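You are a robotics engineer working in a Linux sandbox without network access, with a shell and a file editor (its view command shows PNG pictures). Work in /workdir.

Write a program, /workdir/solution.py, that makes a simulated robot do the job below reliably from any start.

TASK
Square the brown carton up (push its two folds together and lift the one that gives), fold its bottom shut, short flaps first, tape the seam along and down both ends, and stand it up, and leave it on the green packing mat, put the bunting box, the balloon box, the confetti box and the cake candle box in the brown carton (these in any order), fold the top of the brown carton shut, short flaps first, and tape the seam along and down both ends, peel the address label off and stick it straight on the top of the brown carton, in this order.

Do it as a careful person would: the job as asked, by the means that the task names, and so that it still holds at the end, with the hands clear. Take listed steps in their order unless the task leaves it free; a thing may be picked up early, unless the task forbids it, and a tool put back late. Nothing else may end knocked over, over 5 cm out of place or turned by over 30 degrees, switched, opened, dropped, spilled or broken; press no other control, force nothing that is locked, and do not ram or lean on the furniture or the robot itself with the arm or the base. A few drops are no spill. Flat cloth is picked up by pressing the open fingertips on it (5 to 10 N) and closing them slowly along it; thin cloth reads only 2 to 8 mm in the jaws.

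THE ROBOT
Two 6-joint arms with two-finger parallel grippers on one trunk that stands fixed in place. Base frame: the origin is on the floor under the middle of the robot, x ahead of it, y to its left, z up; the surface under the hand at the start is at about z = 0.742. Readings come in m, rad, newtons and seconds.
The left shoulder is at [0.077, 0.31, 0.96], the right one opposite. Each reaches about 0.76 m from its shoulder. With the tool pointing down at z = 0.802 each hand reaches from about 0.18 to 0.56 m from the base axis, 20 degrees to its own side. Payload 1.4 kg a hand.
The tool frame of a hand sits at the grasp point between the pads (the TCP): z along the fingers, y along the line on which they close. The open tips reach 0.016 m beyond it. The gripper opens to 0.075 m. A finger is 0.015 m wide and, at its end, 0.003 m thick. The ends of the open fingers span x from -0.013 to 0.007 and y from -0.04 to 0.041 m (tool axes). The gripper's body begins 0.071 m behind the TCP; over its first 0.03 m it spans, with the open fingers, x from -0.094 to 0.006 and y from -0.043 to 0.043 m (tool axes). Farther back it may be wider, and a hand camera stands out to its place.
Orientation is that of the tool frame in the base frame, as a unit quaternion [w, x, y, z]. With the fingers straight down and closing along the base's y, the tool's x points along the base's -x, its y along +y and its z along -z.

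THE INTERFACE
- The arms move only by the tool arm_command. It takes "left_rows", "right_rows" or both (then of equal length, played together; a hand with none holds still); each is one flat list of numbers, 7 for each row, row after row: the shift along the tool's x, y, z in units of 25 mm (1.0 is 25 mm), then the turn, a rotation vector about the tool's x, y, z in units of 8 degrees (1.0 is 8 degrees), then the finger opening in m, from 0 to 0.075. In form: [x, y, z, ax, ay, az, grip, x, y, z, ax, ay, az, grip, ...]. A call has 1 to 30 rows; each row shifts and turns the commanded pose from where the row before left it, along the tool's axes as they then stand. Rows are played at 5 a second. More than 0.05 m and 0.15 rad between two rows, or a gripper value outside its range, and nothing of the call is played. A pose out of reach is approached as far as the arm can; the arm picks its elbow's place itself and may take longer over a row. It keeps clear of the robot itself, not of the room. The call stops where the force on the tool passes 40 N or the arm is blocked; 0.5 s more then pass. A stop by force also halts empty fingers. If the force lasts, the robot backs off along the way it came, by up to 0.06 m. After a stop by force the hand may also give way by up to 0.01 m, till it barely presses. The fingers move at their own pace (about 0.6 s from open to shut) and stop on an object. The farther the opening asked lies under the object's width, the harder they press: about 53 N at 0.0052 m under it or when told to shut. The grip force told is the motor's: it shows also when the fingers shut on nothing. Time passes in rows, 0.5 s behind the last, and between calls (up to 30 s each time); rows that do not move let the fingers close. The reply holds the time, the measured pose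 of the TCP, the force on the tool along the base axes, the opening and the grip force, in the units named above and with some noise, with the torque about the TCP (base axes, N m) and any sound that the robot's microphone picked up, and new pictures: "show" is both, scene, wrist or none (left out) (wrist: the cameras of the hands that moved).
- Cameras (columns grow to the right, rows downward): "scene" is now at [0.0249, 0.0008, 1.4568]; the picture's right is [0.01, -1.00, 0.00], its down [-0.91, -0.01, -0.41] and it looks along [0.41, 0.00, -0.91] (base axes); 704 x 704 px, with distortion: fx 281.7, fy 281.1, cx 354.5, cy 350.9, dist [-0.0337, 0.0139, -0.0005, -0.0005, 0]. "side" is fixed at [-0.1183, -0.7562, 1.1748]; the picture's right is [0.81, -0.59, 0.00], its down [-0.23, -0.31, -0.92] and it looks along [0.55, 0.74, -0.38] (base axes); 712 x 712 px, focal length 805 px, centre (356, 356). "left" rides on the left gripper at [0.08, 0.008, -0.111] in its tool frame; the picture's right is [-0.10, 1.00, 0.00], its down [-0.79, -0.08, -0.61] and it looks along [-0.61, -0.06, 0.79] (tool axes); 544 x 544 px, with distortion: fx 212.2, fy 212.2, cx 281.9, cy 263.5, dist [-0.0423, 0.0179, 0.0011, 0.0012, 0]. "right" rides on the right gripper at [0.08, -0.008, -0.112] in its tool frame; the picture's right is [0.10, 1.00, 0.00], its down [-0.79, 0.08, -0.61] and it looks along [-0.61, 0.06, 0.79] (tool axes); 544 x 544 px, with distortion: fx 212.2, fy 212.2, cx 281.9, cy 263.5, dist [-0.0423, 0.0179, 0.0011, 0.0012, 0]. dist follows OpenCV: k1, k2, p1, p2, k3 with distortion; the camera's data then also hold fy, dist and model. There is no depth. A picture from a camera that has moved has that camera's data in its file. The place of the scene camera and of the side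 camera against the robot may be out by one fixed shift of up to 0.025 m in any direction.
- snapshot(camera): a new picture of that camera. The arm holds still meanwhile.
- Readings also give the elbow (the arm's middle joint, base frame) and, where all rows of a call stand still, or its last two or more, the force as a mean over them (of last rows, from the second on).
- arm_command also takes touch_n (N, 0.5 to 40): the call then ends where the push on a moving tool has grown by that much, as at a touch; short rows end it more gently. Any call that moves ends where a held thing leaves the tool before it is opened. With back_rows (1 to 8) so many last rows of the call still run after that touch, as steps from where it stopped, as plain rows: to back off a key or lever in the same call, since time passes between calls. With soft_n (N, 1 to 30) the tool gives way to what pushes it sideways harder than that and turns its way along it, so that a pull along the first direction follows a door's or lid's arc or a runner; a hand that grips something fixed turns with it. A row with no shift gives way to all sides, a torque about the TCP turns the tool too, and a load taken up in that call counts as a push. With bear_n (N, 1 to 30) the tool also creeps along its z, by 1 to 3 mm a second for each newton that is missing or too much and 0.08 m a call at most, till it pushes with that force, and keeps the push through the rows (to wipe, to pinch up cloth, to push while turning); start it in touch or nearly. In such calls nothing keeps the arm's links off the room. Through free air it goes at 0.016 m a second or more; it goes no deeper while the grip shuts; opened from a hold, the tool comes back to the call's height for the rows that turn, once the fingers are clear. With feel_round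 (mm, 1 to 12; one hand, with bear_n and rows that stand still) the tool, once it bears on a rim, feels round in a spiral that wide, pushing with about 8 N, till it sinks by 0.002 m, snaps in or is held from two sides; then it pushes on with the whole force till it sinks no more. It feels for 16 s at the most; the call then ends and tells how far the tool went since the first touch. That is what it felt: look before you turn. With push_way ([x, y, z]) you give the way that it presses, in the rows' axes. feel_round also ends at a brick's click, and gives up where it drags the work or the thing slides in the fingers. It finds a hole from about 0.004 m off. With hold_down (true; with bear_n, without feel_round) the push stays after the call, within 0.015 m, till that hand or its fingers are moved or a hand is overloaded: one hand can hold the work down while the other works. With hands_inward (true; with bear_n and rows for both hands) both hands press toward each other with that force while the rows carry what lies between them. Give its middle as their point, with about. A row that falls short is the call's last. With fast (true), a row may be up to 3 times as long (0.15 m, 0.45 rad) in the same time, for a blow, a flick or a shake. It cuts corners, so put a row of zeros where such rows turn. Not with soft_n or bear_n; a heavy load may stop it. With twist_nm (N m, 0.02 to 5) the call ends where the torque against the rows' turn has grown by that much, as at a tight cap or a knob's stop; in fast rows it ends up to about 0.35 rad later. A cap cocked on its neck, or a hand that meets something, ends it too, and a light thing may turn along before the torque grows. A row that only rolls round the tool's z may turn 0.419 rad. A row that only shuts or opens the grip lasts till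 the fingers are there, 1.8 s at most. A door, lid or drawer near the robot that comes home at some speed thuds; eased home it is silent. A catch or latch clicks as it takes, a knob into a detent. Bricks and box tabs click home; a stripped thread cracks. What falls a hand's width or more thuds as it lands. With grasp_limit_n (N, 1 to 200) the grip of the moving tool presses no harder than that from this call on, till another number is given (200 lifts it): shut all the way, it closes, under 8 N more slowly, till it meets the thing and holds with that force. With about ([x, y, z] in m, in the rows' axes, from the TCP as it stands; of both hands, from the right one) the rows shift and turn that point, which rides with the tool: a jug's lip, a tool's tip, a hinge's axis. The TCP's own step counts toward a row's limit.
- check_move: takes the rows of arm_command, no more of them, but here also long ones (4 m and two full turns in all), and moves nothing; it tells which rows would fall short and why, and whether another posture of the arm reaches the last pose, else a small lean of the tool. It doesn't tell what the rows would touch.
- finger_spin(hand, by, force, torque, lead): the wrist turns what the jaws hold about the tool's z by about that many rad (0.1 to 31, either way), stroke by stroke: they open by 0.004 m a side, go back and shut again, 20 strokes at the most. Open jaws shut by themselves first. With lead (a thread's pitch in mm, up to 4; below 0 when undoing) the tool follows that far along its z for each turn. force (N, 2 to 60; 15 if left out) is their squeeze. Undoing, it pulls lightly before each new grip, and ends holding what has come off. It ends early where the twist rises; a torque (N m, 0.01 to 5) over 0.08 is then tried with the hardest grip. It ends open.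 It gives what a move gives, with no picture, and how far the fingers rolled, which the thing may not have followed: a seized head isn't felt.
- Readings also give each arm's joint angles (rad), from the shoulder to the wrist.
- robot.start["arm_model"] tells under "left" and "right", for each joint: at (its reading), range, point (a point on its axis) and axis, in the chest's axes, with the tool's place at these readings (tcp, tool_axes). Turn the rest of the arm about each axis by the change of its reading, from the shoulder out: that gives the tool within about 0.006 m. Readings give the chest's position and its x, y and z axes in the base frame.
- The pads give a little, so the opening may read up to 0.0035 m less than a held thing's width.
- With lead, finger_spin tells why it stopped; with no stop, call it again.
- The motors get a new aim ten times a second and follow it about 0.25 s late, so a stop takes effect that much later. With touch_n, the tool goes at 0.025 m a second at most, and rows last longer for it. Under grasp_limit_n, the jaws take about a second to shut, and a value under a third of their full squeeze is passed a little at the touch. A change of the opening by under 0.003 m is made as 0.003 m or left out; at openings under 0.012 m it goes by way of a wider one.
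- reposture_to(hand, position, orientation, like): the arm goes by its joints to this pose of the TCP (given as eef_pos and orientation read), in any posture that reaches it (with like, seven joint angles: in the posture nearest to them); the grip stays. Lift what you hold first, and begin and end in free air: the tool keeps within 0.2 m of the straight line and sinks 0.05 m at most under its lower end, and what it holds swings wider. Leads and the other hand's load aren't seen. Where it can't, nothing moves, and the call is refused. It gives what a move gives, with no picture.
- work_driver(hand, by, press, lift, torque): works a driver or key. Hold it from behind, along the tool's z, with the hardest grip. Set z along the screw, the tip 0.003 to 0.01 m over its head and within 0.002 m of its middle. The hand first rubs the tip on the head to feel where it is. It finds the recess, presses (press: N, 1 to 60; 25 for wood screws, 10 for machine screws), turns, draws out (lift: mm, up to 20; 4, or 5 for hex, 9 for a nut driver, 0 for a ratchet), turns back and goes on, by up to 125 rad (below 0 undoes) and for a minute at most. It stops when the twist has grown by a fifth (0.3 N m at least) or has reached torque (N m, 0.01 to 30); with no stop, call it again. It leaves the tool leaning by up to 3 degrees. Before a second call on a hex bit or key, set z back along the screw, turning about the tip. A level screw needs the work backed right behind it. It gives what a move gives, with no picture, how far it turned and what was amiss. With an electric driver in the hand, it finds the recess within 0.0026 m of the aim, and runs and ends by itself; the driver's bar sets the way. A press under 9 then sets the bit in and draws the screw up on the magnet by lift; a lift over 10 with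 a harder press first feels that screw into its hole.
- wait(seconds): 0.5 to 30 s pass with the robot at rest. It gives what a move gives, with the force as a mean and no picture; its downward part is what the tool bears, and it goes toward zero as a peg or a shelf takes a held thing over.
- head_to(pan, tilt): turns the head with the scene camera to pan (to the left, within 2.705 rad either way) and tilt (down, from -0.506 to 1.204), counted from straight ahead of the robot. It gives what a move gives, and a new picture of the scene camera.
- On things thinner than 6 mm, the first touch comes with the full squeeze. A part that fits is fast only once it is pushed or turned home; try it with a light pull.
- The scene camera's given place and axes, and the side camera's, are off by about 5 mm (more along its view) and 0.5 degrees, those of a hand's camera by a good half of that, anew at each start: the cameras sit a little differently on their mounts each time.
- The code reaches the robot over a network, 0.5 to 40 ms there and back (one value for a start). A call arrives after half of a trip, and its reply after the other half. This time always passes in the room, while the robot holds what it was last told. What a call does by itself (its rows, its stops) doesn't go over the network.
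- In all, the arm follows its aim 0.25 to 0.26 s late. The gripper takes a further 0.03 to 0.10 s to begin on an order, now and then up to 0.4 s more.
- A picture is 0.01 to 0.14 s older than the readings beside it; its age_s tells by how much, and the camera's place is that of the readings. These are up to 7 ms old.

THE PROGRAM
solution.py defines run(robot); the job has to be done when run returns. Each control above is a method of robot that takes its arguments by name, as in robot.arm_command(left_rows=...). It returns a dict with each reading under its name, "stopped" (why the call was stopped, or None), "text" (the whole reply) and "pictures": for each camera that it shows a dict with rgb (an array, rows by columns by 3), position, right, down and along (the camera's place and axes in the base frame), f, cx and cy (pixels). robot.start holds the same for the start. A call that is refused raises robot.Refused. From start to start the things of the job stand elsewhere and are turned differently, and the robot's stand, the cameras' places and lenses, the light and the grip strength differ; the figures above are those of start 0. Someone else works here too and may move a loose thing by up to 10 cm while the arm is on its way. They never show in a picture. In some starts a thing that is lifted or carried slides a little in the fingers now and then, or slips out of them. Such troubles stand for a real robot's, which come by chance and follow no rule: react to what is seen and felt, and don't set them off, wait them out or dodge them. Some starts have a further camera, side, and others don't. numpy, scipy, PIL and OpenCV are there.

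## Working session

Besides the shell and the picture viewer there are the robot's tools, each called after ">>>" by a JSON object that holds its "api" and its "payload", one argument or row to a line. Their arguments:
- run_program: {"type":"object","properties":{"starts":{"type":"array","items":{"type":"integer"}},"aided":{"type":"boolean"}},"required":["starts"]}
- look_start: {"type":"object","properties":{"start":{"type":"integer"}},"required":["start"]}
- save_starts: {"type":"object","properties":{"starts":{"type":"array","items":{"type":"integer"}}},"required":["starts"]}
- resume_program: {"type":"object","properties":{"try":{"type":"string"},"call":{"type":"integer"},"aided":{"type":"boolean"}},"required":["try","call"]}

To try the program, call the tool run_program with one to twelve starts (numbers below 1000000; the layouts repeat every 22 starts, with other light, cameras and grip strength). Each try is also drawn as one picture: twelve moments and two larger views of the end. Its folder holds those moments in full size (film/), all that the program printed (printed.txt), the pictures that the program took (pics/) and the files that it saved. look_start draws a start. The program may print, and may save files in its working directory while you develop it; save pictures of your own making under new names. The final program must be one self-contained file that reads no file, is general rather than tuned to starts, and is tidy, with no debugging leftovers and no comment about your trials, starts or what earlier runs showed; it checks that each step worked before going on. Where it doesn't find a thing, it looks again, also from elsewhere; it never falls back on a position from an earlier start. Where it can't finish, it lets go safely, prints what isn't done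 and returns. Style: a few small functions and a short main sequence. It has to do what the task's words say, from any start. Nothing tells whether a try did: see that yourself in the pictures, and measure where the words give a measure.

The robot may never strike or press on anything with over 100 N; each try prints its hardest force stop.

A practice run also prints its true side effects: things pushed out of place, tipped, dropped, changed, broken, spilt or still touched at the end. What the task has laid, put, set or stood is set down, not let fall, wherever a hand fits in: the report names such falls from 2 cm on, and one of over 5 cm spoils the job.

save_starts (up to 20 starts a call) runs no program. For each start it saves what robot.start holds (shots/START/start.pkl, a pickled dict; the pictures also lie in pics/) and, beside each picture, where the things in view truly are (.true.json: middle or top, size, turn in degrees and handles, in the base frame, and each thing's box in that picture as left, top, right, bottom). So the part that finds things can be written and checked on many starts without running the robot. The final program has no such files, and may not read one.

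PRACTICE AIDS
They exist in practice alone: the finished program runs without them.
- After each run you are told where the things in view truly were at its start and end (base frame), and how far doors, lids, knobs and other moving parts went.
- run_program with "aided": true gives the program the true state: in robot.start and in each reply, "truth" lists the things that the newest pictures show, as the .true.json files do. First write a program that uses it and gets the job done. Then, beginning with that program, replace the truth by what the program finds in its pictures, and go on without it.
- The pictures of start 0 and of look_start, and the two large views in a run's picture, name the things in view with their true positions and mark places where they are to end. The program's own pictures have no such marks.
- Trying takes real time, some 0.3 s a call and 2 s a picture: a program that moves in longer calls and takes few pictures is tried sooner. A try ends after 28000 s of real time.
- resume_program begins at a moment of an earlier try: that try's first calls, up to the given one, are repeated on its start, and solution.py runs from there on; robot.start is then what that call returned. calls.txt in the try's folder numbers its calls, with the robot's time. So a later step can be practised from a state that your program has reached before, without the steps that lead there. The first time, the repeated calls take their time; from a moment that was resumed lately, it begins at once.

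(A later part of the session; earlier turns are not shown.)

View /workdir/v/m1.png

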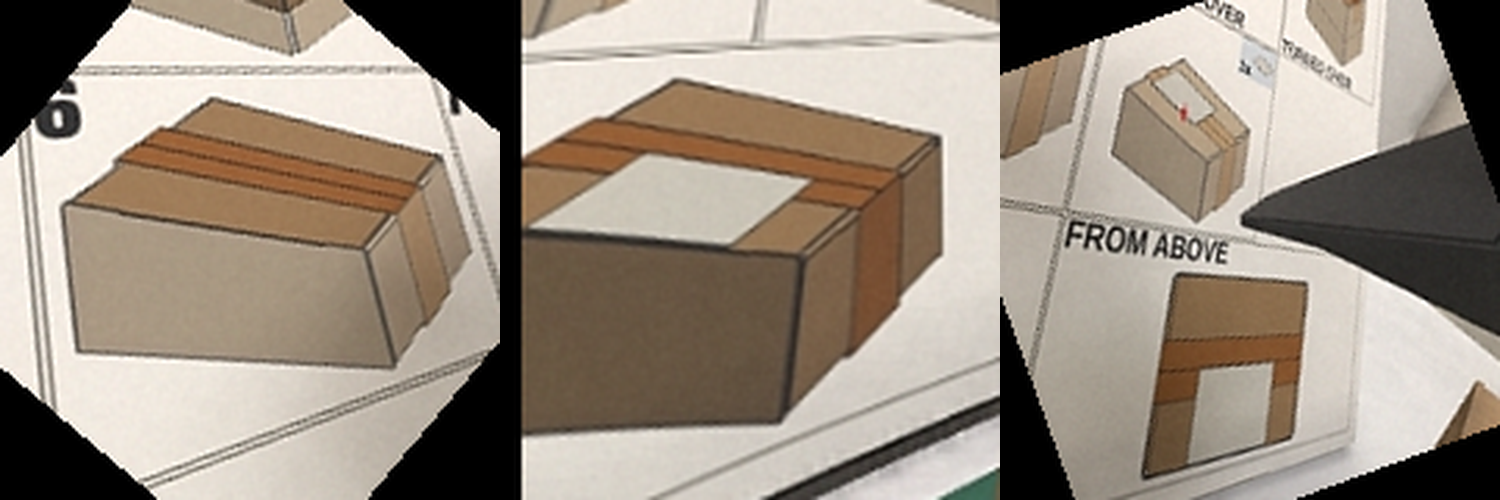

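```bash
cd /workdir && ls && wc -l src/*.py && cat src/a_geom.py src/b_cam.py
```

```text
D7.pkl
__pycache__
a1.py
a2.py
b1.py
build.sh
dev.py
dry.py
e1.py
e10.py
e11.py
e12.py
e13.py
e14.py
e15.py
e16.py
e17.py
e18.py
e19.py
e2.py
e20.py
e21.py
e22.py
e23.py
e24.py
e25.py
e26.py
e27.py
e28.py
e29.py
e3.py
e30.py
e31.py
e32.py
e33.py
e4.py
e5.py
e6.py
e7.py
e8.py
e9.py
g1.py
k1.py
k2.py
k3.py
k4.py
k5.py
k6.py
k7.py
k8.py
k9.py
kin.py
last.sh
lay.py
lib.py
lib0.py
mont.py
p1.py
pics
runs
shots
solution.py
src
start0
t1.py
tgrid.py
tools_montage.py
top.py
v
vis0.py
  151 src/a_geom.py
  125 src/b_cam.py
  220 src/c_move.py
  135 src/d_plan.py
   83 src/e_carton.py
   52 src/g_handle.py
  113 src/h_square.py
  120 src/i_flaps.py
  108 src/j_gun.py
   73 src/k_boxes.py
  144 src/z_dev.py
 1324 total
import contextlib
import copy
import heapq
from itertools import product

import cv2
import numpy as np
from scipy.optimize import least_squares
from scipy.spatial.transform import Rotation

DEG = np.pi / 180
SIDE = {"left": 1, "right": -1}
OPEN, TIP = 0.075, 0.016


class Failed(Exception):
    """A step that cannot be finished."""


# ---------------------------------------------------------------- geometry

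def V(*a):
    return np.array(a, float)


X, Y, Z = np.eye(3)
DOWN = np.diag([-1.0, 1.0, -1.0])


def unit(v):
    return np.asarray(v, float) / np.linalg.norm(v)


def rot(v):
    return cv2.Rodrigues(np.asarray(v, float))[0]


def rotvec(R):
    return Rotation.from_matrix(R).as_rotvec()


def wrap(a, period=2 * np.pi):
    return (a + period / 2) % period - period / 2


def frame(z, x):
    """The tool axes with the fingers along z and the camera's side toward x."""
    z = unit(z)
    x = unit(x - z * (x @ z))
    return np.column_stack([x, np.cross(z, x), z])


def between(a, b, t):
    return a[0] + (b[0] - a[0]) * t, a[1] @ rot(rotvec(a[1].T @ b[1]) * t)


# ---------------------------------------------------------------- arm kinematics

LOW = V(-2.583, -1.536, 0.035, -1.536, 0.035, -2.059)
HIGH = V(2.583, 2.059, 3.054, 1.536, 3.107, 2.059)
UPPER, FORE = 0.264, np.hypot(0.245, 0.06)
GIVE = 1 / V(340, 380, 300, 13.8, 14.2, 10.8)
FLEX = V(0.001, 0.001, 0.001, 0.011, 0.007, 0.007)
CAMERA = V(0.08, 0, -0.111)


def shoulder(side):
    return V(0.06, 0.3 * SIDE[side], 0.96)


def joints_for(side, p, R):
    """The six joint angles for a tool pose, and the room left to the nearest limit."""
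    w = p - 0.1662 * R[:, 2] - 0.044 * R[:, 0] - shoulder(side)
    yaw = np.arctan2(w[1], w[0])
    A = rot(-yaw * Z) @ R
    swing, pitch = np.arcsin(np.clip(A[1, 2], -1, 1)), np.arctan2(-A[2, 2], A[0, 2])
    B = rot(-swing * Z) @ rot(-pitch * Y) @ A
    r, z = np.hypot(w[0], w[1]) - 0.02 - 0.074 * np.cos(pitch), w[2] + 0.074 * np.sin(pitch)
    d = np.hypot(r, z)
    lift = np.arctan2(r, z) - np.arccos(np.clip((UPPER**2 + d * d - FORE**2) / (2 * UPPER * d), -1, 1))
    fore = np.arctan2(UPPER * np.cos(lift) - z, r - UPPER * np.sin(lift)) + np.arctan2(0.06, 0.245)
    q = V(yaw, lift, fore - lift + np.pi / 2, pitch - fore, swing + np.pi / 2, np.arctan2(B[2, 1], B[1, 1]))
    return q, min((q - LOW).min(), (HIGH - q).min(), (0.511 - d) * 8)


def chain(side, q):
    """The tool's pose for six joint angles, with a point on each joint's axis and the axes."""
    links = [(Z, 0, 0.02 * X), (Y, 0, UPPER * Z), (Y, np.pi / 2, V(0.245, 0, 0.06)),
             (Y, 0, 0.074 * X), (Z, np.pi / 2, 0 * X), (X, 0, 0 * X)]
    p, R, points, axes = shoulder(side), np.eye(3), [], []
    for angle, (axis, zero, link) in zip(q, links):
        points.append(p)
        axes.append(R @ axis)
        R = R @ rot(axis * (angle - zero))
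        p = p + R @ link
    R = R @ rot(Y * np.pi / 2)
    return p + R @ V(0.044, 0, 0.1662), R, np.array(points), np.array(axes)


def error_terms(side, p, R):
    """How joint offsets, sag, the arm's seat and the camera's seat each shift and turn the tool."""
    _, _, P, A = chain(side, joints_for(side, p, R)[0])
    J = np.vstack([np.cross(A, p - P).T, A.T])
    masses = [((P[1] + P[2]) / 2, 1.0, 1), ((P[2] + P[3]) / 2, 0.9, 2), (P[4], 0.5, 3), (P[4] + R[:, 2] * 0.06, 0.8, 5)]
    load = [sum(np.cross(c - P[i], -9.8 * m * Z) @ A[i] for c, m, k in masses if k >= i) for i in range(6)]
    seat, lens = np.eye(6), np.kron(np.eye(2), R)
    seat[:3, 3:] = np.cross(np.eye(3), p - P[0]).T
    lens[:3, 3:] = np.cross(R.T, -R @ CAMERA).T
    return np.hstack([J, (J * load)[:, 1:5], seat, lens])


ERROR_MEAN = np.r_[np.zeros(6), 0.001, 0.0, 0.011, 0.007, np.zeros(12)]
ERROR_SPREAD = np.r_[0.015, 0.015, 0.02, 0.03, 0.03, 0.03, 0.001, 0.001, 0.004, 0.006,
                     0.012, 0.012, 0.004, 0.01, 0.01, 0.012, [0.002] * 3, [0.005] * 3]


# ---------------------------------------------------------------- the room that an arm takes

FINGER = np.array([(0, 0.002, 0.013, 0.004), (-0.004, 0.003, 0, 0.007), (0, 0.005, -0.02, 0.007), (-0.025, 0.005, -0.02, 0.007),
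                   (-0.002, 0.008, -0.04, 0.009), (-0.045, 0.008, -0.04, 0.009), (-0.002, 0.015, -0.057, 0.009),
                   (-0.045, 0.015, -0.057, 0.009), (-0.087, 0.015, -0.057, 0.009)])
PALM = np.array([(x, y, -0.074, 0.013) for x in (-0.005, -0.045, -0.085) for y in (-0.031, 0, 0.031)]
                + [(-0.044, 0, z, 0.031) for z in (-0.1, -0.13, -0.165)]
                + [(0.015, 0, -0.122, 0.008), (0.045, 0, -0.122, 0.008), (0.087, 0, -0.12, 0.019)])


def balls(side, pose, opening=0.0):
    """Balls (x, y, z, radius) that fill the hand and the arm; the first two are the fingertips."""
    p, R = pose
    fingers = np.stack([(FINGER + [0, opening / 2, 0, 0]) * [1, s, 1, 1] for s in (1, -1)], 1).reshape(-1, 4)
    hand = np.vstack([fingers, PALM])
    _, _, P, A = chain(side, joints_for(side, p, R)[0])
    arm = [(*(P[4] + A[4] * 0.06), 0.04), (*(P[4] + (P[3] - P[4]) * 0.6), 0.036), (*P[3], 0.04), (*P[2], 0.05)]
    bend = P[2] + np.cross(unit(P[3] - P[2]), A[2]) * 0.06
    arm += [(*(bend + (P[3] - bend) * t), 0.036) for t in (0.1, 0.3, 0.5, 0.7, 0.85)]
    return np.vstack([np.column_stack([p + hand[:, :3] @ R.T, hand[:, 3]]), arm])


class Block:
    """A box in the room: its middle, its axes and its half sizes."""

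    def __init__(self, p, R, half):
        self.p, self.R, self.half = np.asarray(p, float), R, np.asarray(half, float)

    def clearance(self, balls):
        d = abs((balls[:, :3] - self.p) @ self.R) - self.half
        return (np.linalg.norm(np.maximum(d, 0), axis=1) + np.minimum(d.max(1), 0) - balls[:, 3]).min()


PLINTH = Block(V(0.04, 0, 0.816), np.eye(3), V(0.12, 0.45, 0.05))
TABLE = Block(V(0.6, 0, 0.64), np.eye(3), V(0.5, 1, 0.1))


# ---------------------------------------------------------------- cameras

class Camera:
    """One picture, its colours balanced on the table, with the place it was taken from."""

    def __init__(self, shot):
        self.rgb = shot["rgb"]
        self.p = np.array(shot["position"], float)
        self.R = Rotation.from_matrix(np.column_stack([shot["right"], shot["down"], shot["along"]])).as_matrix()
        self.f, self.c = V(shot["f"], shot.get("fy", shot["f"])), V(shot["cx"], shot["cy"])
        self.k = np.array(shot.get("dist", [0] * 5), float)
        some = self.rgb[::4, ::4].reshape(-1, 3).astype(np.float32)
        grey = some[(np.ptp(some, axis=1) < 0.33 * some.mean(1)) & (some.max(1) < 250)]
        white = np.median(grey[grey.mean(1) >= np.percentile(grey.mean(1), 70)], 0)
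        self.image = self.rgb.astype(np.float32) / white

    def pixel(self, P):
        Q = (np.asarray(P, float) - self.p) @ self.R
        depth = np.maximum(Q[..., 2], 1e-3)
        x, y = np.clip(Q[..., 0] / depth, -3, 3), np.clip(Q[..., 1] / depth, -3, 3)
        k, r = self.k, x * x + y * y
        g = 1 + r * (k[0] + r * (k[1] + r * k[4]))
        return np.stack([x * g + 2 * k[2] * x * y + k[3] * (r + 2 * x * x),
                         y * g + k[2] * (r + 2 * y * y) + 2 * k[3] * x * y], -1) * self.f + self.c

    def ray(self, uv):
        uv = np.asarray(uv, float)
        K = np.array([[self.f[0], 0, self.c[0]], [0, self.f[1], self.c[1]], [0, 0, 1]])
        xy = cv2.undistortPoints(uv.reshape(-1, 1, 2), K, self.k).reshape(uv.shape)
        return np.concatenate([xy, np.ones(xy.shape[:-1] + (1,))], -1) @ self.R.T

    def on_level(self, uv, z):
        d = self.ray(uv)
        return self.p + d * ((z - self.p[2]) / d[..., 2:])

    def moved(self, x, pivot):
        cam, R = copy.copy(self), rot(x[3:6])
        cam.R, cam.p = R @ self.R, pivot + R @ (self.p - pivot) + x[:3]
        return cam


def sample(image, uv):
    """The image's values at these pixels; nan outside it."""
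    flat = uv.reshape(len(uv), -1, 2).astype(np.float32)
    out = cv2.remap(image, flat[..., 0], flat[..., 1], cv2.INTER_LINEAR, borderValue=(np.nan,) * 4)
    return out.reshape(uv.shape[:-1] + image.shape[2:])


# ---------------------------------------------------------------- the mat as a measuring grid

MAT = V(0.16, 0.22)


def mat_green(image):
    r, g, b = np.moveaxis(cv2.blur(image, (3, 3)), -1, 0)
    return (g > 1.2 * r) & (g > 0.98 * b) & (b > 0.92 * r) & (g > 0.14) & (g < 0.75)


def mat_marks(step=0.0125):
    """Points on the mat's printed lines and on its rim, their normals, and which are on the rim."""
    xs, ys = np.arange(-0.1375, 0.14, step), np.arange(-0.1875, 0.19, step)
    marks = [(x, y, 0, 1, 0) for y in np.arange(-4, 5) * 0.05 for x in xs if abs(x % 0.05 - 0.025) > 0.006]
    marks += [(x, y, 1, 0, 0) for x in np.arange(-2.5, 3) * 0.05 for y in ys if abs(wrap(y, 0.05)) > 0.006]
    for s in (1, -1):
        marks += [(x, s * MAT[1], 0, s, 1) for x in np.arange(-0.15, 0.151, step)]
        marks += [(s * MAT[0], y, s, 0, 1) for y in np.arange(-0.2125, 0.213, step)]
    m = np.array(marks)
    return m[:, :2] @ [X, Y], m[:, 2:4] @ [X, Y], m[:, 4] > 0


def rough_mat_fit(cam, mat, pivot, green, spread):
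    """The shift and turn of the camera that bring green inside the mat's rim and white outside it."""
    white = cv2.erode((cam.image.min(2) > 0.7).astype(np.uint8), np.ones((7, 7)))

    def rays(mask):
        d = cam.ray(np.argwhere(mask[::5, ::5] > 0)[:, ::-1] * 5.0) if mask[::5, ::5].any() else np.zeros((0, 3))
        d = d[d[:, 2] < -0.3]
        P = cam.p + d * ((mat[2] - cam.p[2]) / d[:, 2:]) - mat
        return d[(abs(P[:, :2]) < MAT + 0.08).all(1)]

    inside, outside = rays(cv2.erode(green, np.ones((3, 3)))), rays(white)
    d, sign = np.vstack([inside, outside]), np.r_[np.ones(len(inside)), -np.ones(len(outside))]

    def misfit(x):
        p, e = cam.moved(x, pivot).p, d @ rot(x[3:]).T
        P = p + e * ((mat[2] - p[2]) / e[:, 2:]) - mat
        return np.r_[np.maximum(0, sign * (abs(P[:, :2]) - MAT).max(1) + 0.003) / 0.008, 2 * x / spread]

    return least_squares(misfit, np.zeros(6), loss="cauchy", x_scale=spread, max_nfev=25).x


def fit_to_mat(cam, mat, pivot, spread, rough=False):
    """The shift and turn about pivot that put the camera where the mat's lines say, with its covariance."""
    marks, normals, rim = mat_marks()
    green, light = mat_green(cam.image).astype(np.float32), np.ascontiguousarray(cam.image[..., 0])
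    x = rough_mat_fit(cam, mat, pivot, green, spread) if rough else np.zeros(6)
    for reach in (0.018, 0.012, 0.007, 0.005):
        now, t, k = cam.moved(x, pivot), np.arange(-reach - 0.006, reach + 0.00601, 0.0005), 12
        uv = now.pixel(mat + marks[:, None] + normals[:, None] * t[:, None])
        lum, on = cv2.blur(sample(light, uv), (3, 1)), sample(green, uv) > 0.5
        before, after = lum[:, :-2 * k], lum[:, 2 * k:]
        line = (lum[:, k:-k] - np.maximum(before, after)) * (on[:, :-2 * k] & on[:, 2 * k:])
        edge = (lum[:, k + 2:2 - k] - lum[:, k - 2:-k - 2]) * (on[:, :-2 * k] & (after > 0.6)) * 1.5
        score = cv2.blur(np.nan_to_num(np.where(rim[:, None], edge, line)), (3, 1))
        best = score.argmax(1)
        i = np.flatnonzero((score.max(1) > 0.06) & (best > 0) & (best < score.shape[1] - 1)
                           & ((mat + marks - now.p) @ now.R[:, 2] > 0.04))
        if len(i) < 30:
            return None
        a, b, c = (score[i, best[i] + n] for n in (-1, 0, 1))
        found = t[best[i] + k] + 0.00025 * (a - c) / np.minimum(a - 2 * b + c, -1e-6)
        d = (mat + marks[i] + normals[i] * found[:, None] - now.p) @ now.R
        weight = np.minimum(np.linalg.norm(uv[i, -1] - uv[i, 0], axis=1) / np.ptp(t), 1200) / (100 * reach)

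        def misfit(x):
            there = cam.moved(x, pivot)
            e = d @ there.R.T
            P = there.p + e * ((mat[2] - there.p[2]) / e[:, 2:]) - mat
            return np.r_[((P - marks[i]) * normals[i]).sum(1) * weight, x / spread]

        fit = least_squares(misfit, x, loss="cauchy", x_scale=spread)
        x = fit.x
    return (x, np.linalg.inv(fit.jac.T @ fit.jac)) if np.median(abs(fit.fun[:-6])) < 0.8 else None
```

```bash
cd /workdir && cat src/c_move.py src/d_plan.py
```

```text
# ---------------------------------------------------------------- moving

class Hand:
    """One arm: its last commanded pose, and what is known of how its readings differ from the truth."""

    def __init__(self, side, reply):
        self.side, self.s = side, SIDE[side]
        self.read(reply)
        self.aim, self.grip, self.trim = self.reading, OPEN, np.zeros(3)
        self.hold()
        self.error, self.doubt = ERROR_MEAN.copy(), np.diag(ERROR_SPREAD**2)

    def hold(self, load=np.zeros((0, 4)), weight=0.0, centre=0 * Z):
        """Note what the hand holds: balls that fill it, its weight and its centre of gravity, in the tool's axes."""
        self.load, self.weight, self.centre = load, weight, centre

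    def read(self, reply):
        w, x, y, z = reply[self.side + "_orientation"]
        self.reading = np.array(reply[self.side + "_eef_pos"]), Rotation.from_quat([x, y, z, w]).as_matrix()
        self.force = np.array(reply.get(self.side + "_mean force", reply[self.side + "_contact_force"]))
        self.torque, self.opening = np.array(reply[self.side + "_wrist_torque"]), reply[self.side + "_opening"]
        self.squeeze = reply[self.side + "_finger_force"]

    def offset(self, pose, terms=16):
        return error_terms(self.side, *pose)[:, :terms] @ self.error[:terms]

    def to_true(self, pose):
        e = self.offset(pose)
        return pose[0] + e[:3], rot(e[3:]) @ pose[1]

    def to_reading(self, pose):
        guess = pose
        for _ in range(2):
            e = self.offset(guess)
            guess = pose[0] - e[:3], rot(-e[3:]) @ pose[1]
        return guess

    def learn(self, H, seen, noise):
        gain = self.doubt @ H.T @ np.linalg.inv(H @ self.doubt @ H.T + noise)
        self.error = self.error + gain @ (seen - H @ self.error)
        self.doubt = self.doubt - gain @ H @ self.doubt

    def room(self, pose):
        return joints_for(self.side, *self.to_reading(pose))[1]

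    def body(self, pose):
        """Balls that fill the arm, the hand and what it holds."""
        held = np.column_stack([pose[0] + self.load[:, :3] @ pose[1].T, self.load[:, 3]])
        return np.vstack([balls(self.side, pose[:2], pose[2] if len(pose) > 2 else self.grip), held])

    @property
    def pose(self):
        return self.to_true(self.reading)

    def command(self, pose):
        """What to aim at so that the hand comes to this pose while it exerts the pose's force there."""
        p, R = self.to_reading(pose[:2])
        wrench = self.weight * np.r_[Z, np.cross(R @ self.centre, Z)]
        if len(pose) > 3:
            wrench += np.r_[pose[3], np.cross(R[:, 2] * TIP, pose[3])] if len(pose[3]) == 3 else pose[3]
        if wrench.any():
            q = joints_for(self.side, p, R)[0]
            _, _, P, A = chain(self.side, q)
            p, R = chain(self.side, q + (GIVE + FLEX) * (np.cross(A, p - P) @ wrench[:3] + A @ wrench[3:]))[:2]
        return p + self.trim, R


class Rig:
    """The robot, with absolute moves in the frame in which the head camera sees the mat."""

    def __init__(self, robot):
        self.robot, self.reply = robot, robot.start
        self.left, self.right = self.hands = [Hand(side, robot.start) for side in SIDE]
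        self.mat, self.things = None, {}

    def call(self, name, **args):
        self.reply = getattr(self.robot, name)(**args)
        for hand in self.hands:
            if hand.side + "_eef_pos" in self.reply:
                hand.read(self.reply)
        return self.reply

    def play(self, tracks, **options):
        """Play one (pose as read, opening) a row for each hand; tell whether something stopped it."""
        length = max(len(track) for track in tracks.values())
        tracks = {hand: track + track[-1:] * (length - len(track)) for hand, track in tracks.items()}
        for first in range(0, length, 30):
            parts, args = {hand: track[first:first + 30] for hand, track in tracks.items()}, {}
            for hand, part in parts.items():
                (p, R), rows = hand.aim, []
                for (p1, R1), grip in part:
                    rows += [*(R.T @ (p1 - p) / 0.025), *(rotvec(R.T @ R1) / (8 * DEG)), grip]
                    p, R = p1, R1
                args[hand.side + "_rows"] = [float(v) for v in rows]
            reply = self.call("arm_command", **args, **options)
            stopped = reply["stopped"] or ("out of reach" if "out of reach" in reply["text"] else None)
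            for hand, part in parts.items():
                if stopped and "measured one" in stopped:
                    hand.aim = hand.reading
                elif stopped:
                    poses = [hand.aim] + [pose for pose, _ in part]
                    fine = [between(a, b, t) for a, b in zip(poses, poses[1:]) for t in np.linspace(0, 1, 11)]
                    hand.aim = min(fine, key=lambda pose: gap(pose, hand.reading))
                else:
                    hand.aim = part[-1][0]
                hand.grip = part[-1][1]
            if stopped:
                return stopped
        return None

    def move(self, paths, speed=0.2, turn=0.7, rest=0, **options):
        """Lead each hand through its waypoints (position, axes[, opening]), in step with the other."""
        legs = max(len(path) for path in paths.values())
        tracks = {hand: [] for hand in paths}
        last = {hand: (hand.aim, hand.grip) for hand in paths}
        for leg in range(legs):
            ends = {hand: (hand.command(path[leg]), path[leg][2] if len(path[leg]) > 2 else last[hand][1])
                    if leg < len(path) else last[hand] for hand, path in paths.items()}
            rows = max(rows_needed(last[hand][0], ends[hand][0], speed, turn) for hand in paths)
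            for hand in paths:
                tracks[hand] += [(between(last[hand][0], ends[hand][0], (n + 1) / rows), ends[hand][1])
                                 for n in range(rows)]
            last = ends
        for hand, track in tracks.items():
            if min(joints_for(hand.side, *pose)[1] for pose, _ in track) < 0:
                raise Failed(f"a move of the {hand.side} hand is out of reach")
            track += track[-1:] * rest
        return self.play(tracks, **options)

    def swing(self, goals, **options):
        """Bring each hand to its pose by turning all joints evenly."""
        tracks = {}
        for hand, goal in goals.items():
            if hand.room(goal[:2]) < 0:
                raise Failed(f"a pose of the {hand.side} hand is out of reach")
            hand.trim = np.zeros(3)
            grip = goal[2] if len(goal) > 2 else hand.grip
            tracks[hand] = [(pose, grip) for pose in sweep(hand.side, hand.aim, hand.command(goal))]
        return self.play(tracks, **options)

    def travel(self, hand, goal, blocks=()):
        """Bring a hand to a pose, round the things, these blocks and the other hand."""
        other = self.other(hand)
        vias = route(hand, goal, [*self.things.values(), *blocks], other.body(other.pose))
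        hand.trim = np.zeros(3)
        aims = [hand.aim] + [hand.command(pose) for pose in [*vias, goal]]
        track = [(pose, goal[2]) for a, b in zip(aims, aims[1:]) for pose in sweep(hand.side, a, b)]
        if self.play({hand: track}):
            raise Failed(f"the {hand.side} hand was stopped on its way")

    def other(self, hand):
        return self.right if hand is self.left else self.left

    def settle(self, poses, within=0.001, speed=0.1):
        """Go to poses in free air, and take out what the soft joints leave of the way."""
        for _ in range(4):
            self.move({hand: [pose] for hand, pose in poses.items()}, speed=speed, rest=1)
            misses = {hand: pose[0] - hand.pose[0] for hand, pose in poses.items()}
            if max(np.linalg.norm(miss) for miss in misses.values()) < within:
                break
            for hand, miss in misses.items():
                hand.trim = np.clip(hand.trim + 0.9 * miss, -0.04, 0.04)

    def grip(self, hand, opening, **options):
        self.play({hand: [(hand.aim, opening)] * 2}, **options)
        return hand.opening

    def look(self, hand):
        """A picture of the hand's camera, placed by the mat where that shows; the arm's errors are learnt from it."""
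        raw, pivot = Camera(self.call("snapshot", camera=hand.side)["pictures"][hand.side]), hand.reading[0]
        H = error_terms(hand.side, *hand.reading)
        slack = np.r_[[0.0008] * 3, [0.3 * DEG] * 3]
        spread = np.sqrt(np.diag(H @ hand.doubt @ H.T) + slack**2)
        known = H @ hand.error
        cam = raw.moved(known, pivot)
        fit = fit_to_mat(cam, self.mat, pivot + known[:3], 3 * spread, rough=spread[3:].max() > DEG)
        if fit is None or (abs(fit[0]) > 5 * spread).any():
            return cam
        hand.learn(H, known + fit[0], fit[1] + np.diag(slack**2))
        return cam.moved(fit[0], pivot + known[:3])


def gap(a, b):
    return np.linalg.norm(a[0] - b[0]) + 0.1 * np.linalg.norm(a[1] - b[1])


def sweep(side, a, b, pace=1.0):
    """Poses from a to b with all joints turning evenly, each within one row's reach of the last."""
    q0, q1 = joints_for(side, *a)[0], joints_for(side, *b)[0]
    poses = [chain(side, q0 + (q1 - q0) * t)[:2] for t in np.linspace(0, 1, 9)]
    rows = int(np.ceil(8 / pace * max(max(np.linalg.norm(b[0] - a[0]) / 0.042, np.linalg.norm(rotvec(a[1].T @ b[1])) / 0.135)
                                      for a, b in zip(poses, poses[1:])) + 1e-6))
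    return [chain(side, q0 + (q1 - q0) * (n + 1) / rows)[:2] for n in range(rows)]


def rows_needed(a, b, speed, turn):
    return int(max(1, np.ceil(np.linalg.norm(b[0] - a[0]) / (0.2 * speed) - 0.02),
                   np.ceil(np.linalg.norm(rotvec(a[1].T @ b[1])) / (0.2 * turn) - 0.02)))


def parked(hand):
    return V(0.2, 0.5 * hand.s, 0.99), rot(hand.s * 0.5 * Z) @ DOWN


def calibrate(rig):
    """Show each hand's camera the mat from several postures."""
    views = [(-0.07, 0.17, 0.17, -10, 25, 0), (-0.09, 0.10, 0.14, -75, 25, 20), (-0.12, 0.03, 0.13, -20, 5, -25),
             (-0.11, 0.14, 0.14, 50, 25, 25), (-0.02, 0.20, 0.15, -70, 20, -25), (-0.08, 0.12, 0.2, -30, 40, 0)]
    for hand in rig.hands:
        for x, y, z, yaw, pitch, roll in views:
            R = rot(hand.s * yaw * DEG * Z) @ rot(-pitch * DEG * Y) @ rot(hand.s * roll * DEG * X) @ DOWN
            p = rig.mat + V(x, hand.s * y, z)
            while hand.room((p, R)) < 0.1 and p[0] > 0.25:
                p = p - 0.02 * X
            if hand.room((p, R)) > 0.05:
                rig.swing({hand: (p, R)})
                rig.look(hand)
        rig.swing({hand: parked(hand)})


# ---------------------------------------------------------------- choosing poses

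def level(yaw):
    return V(np.cos(yaw), np.sin(yaw), 0)


def bearing(d):
    return np.arctan2(d[1], d[0])


def lean(yaw, pitch, camera=0):
    """Tool axes: fingers toward yaw and pitch below level; the camera under them (0), left (90) or right (-90)."""
    z, left = level(yaw * DEG) * np.cos(pitch * DEG) - Z * np.sin(pitch * DEG), level((yaw + 90) * DEG)
    return frame(z, np.cross(left, z) * np.cos(camera * DEG) + left * np.sin(camera * DEG))


def tips(p, R, opening=0.0):
    """The pose that has the middle of the fingertips at p."""
    return p - R[:, 2] * TIP, R, opening


def low_tip(p, R, opening):
    """The pose that has the lower finger's tip at p."""
    return tips(p + R[:, 1] * np.sign(R[2, 1]) * (opening / 2 + 0.0015), R, opening)


def apart(a, b):
    return (np.linalg.norm(a[:, None, :3] - b[None, :, :3], axis=2) - a[:, None, 3] - b[None, :, 3]).min()


def room_at(hand, pose, blocks, other=None):
    """The room that a pose leaves to the joints' limits and to the things around (m, roughly)."""
    room = joints_for(hand.side, *pose[:2])[1]
    if room < 0.03:
        return room - 1
    body = hand.body(pose)
    return min(0.15 * room, PLINTH.clearance(body), TABLE.clearance(body[10:]) + 0.004,
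               1.0 if other is None else apart(body, other), *[block.clearance(body) for block in blocks])


def margin(hand, path, blocks=(), other=None, floor=-1.0):
    least = 1.0
    for n, pose in enumerate(path):
        least = min(least, room_at(hand, pose, blocks, None if other is None else other[min(n, len(other) - 1)]))
        if least < floor:
            break
    return least


def overhead(hand, x=0.36, y=0.42):
    return V(x, y * hand.s, 1.2), lean(-20 * hand.s, 25), 0.0


def route(hand, goal, blocks, other):
    """The poses by which to swing to the goal so that the way is short and keeps clear."""
    nodes, grip = [hand.pose, goal[:2]], goal[2]
    for p, R in nodes[:2]:
        back, out = -0.05 * R[:, 2], 0.08 * hand.s * Y
        nodes += [(p + step, R) for step in (0.05 * Z, 0.12 * Z, 0.2 * Z, back, back + 0.08 * Z, out + 0.08 * Z, out + 0.16 * Z)]
    nodes += [parked(hand), (V(0.33, 0.3 * hand.s, 1.06), lean(0, 55)), (V(0.3, 0.45 * hand.s, 0.98), lean(0, 55)),
              overhead(hand)[:2], overhead(hand, 0.44, 0.08)[:2]]
    nodes = nodes[:2] + [node for node in nodes[2:] if hand.room(node) > 0.05]
    ends = min(room_at(hand, (*nodes[0], hand.grip), blocks, other), room_at(hand, goal, blocks, other), 0.003)
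    queue, done = [(0.0, 0, (0,), True)], set()
    while queue:
        cost, last, way, checked = heapq.heappop(queue)
        if last in done:
            continue
        if not checked:
            rooms = np.array([room_at(hand, (*pose, grip), blocks, other) for pose in sweep(hand.side, nodes[way[-2]], nodes[last], 0.6)])
            if rooms.min() > ends - 0.006:
                heapq.heappush(queue, (cost + (np.maximum(0, 0.03 - rooms) ** 2).sum() * 4000, last, way, True))
        elif last == 1:
            return [nodes[n] for n in way[1:-1]]
        else:
            done.add(last)
            for n in set(range(len(nodes))) - done:
                heapq.heappush(queue, (cost + 0.3 + 5 * gap(nodes[last], nodes[n]), n, way + (n,), False))
    raise Failed(f"the {hand.side} hand finds no free way")


def choose(hand, options, blocks=(), other=None, enough=0.025):
    """The first of these paths that leaves enough room, or else the one that leaves most."""
    best, most = None, -np.inf
    for path in options:
        room = margin(hand, path, blocks, other, most)
        if room > most:
            best, most = path, room
        if most >= enough:
            break
    say('   choose', hand.side, '%.3f' % most, best[0][1][:, 2], best[0][1][:, 0], why(hand,best,blocks,other) if most<0.015 else '')  # DEV
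    if most < -0.01:
        raise Failed(f"there is no room for the {hand.side} hand")
    return best


def bodies(hand, path):
    return [hand.body(pose) for pose in path]


def leanings(hand, p, pitches=(60, 50, 70, 40), turns=(0, 20, -20, 40, -40)):
    """Easy tool axes for touching the point p from above."""
    ahead = bearing(p - shoulder(hand.side)) / DEG
    return [lean(ahead - hand.s * turn, pitch) for turn in turns for pitch in pitches]


def raised(pose, height):
    return (pose[0] + height * Z, *pose[1:])


def pushing(pose, force):
    return (*pose[:3], force)


def backed(pose, distance, opening=None):
    return pose[0] - pose[1][:, 2] * distance, pose[1], pose[2] if opening is None else opening


def choose_hand(rig, ways, blocks, hands, enough=0.025):
    """The hand, and the path of those that ways offers for it, that leave most room."""
    offers = []
    for hand in hands:
        with contextlib.suppress(Failed):
            path = choose(hand, ways(hand), blocks, enough=enough)
            offers.append((min(margin(hand, path, blocks), enough) - 0.01 * gap(hand.pose, path[0]), hand, path))
    if not offers:
        raise Failed("neither hand has room")
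    return max(offers, key=lambda offer: offer[0])[1:]


def park(rig, hand, carton):
    if gap(hand.pose, parked(hand)) > 0.03:
        rig.travel(hand, (*parked(hand), hand.grip), carton.blocks())
```

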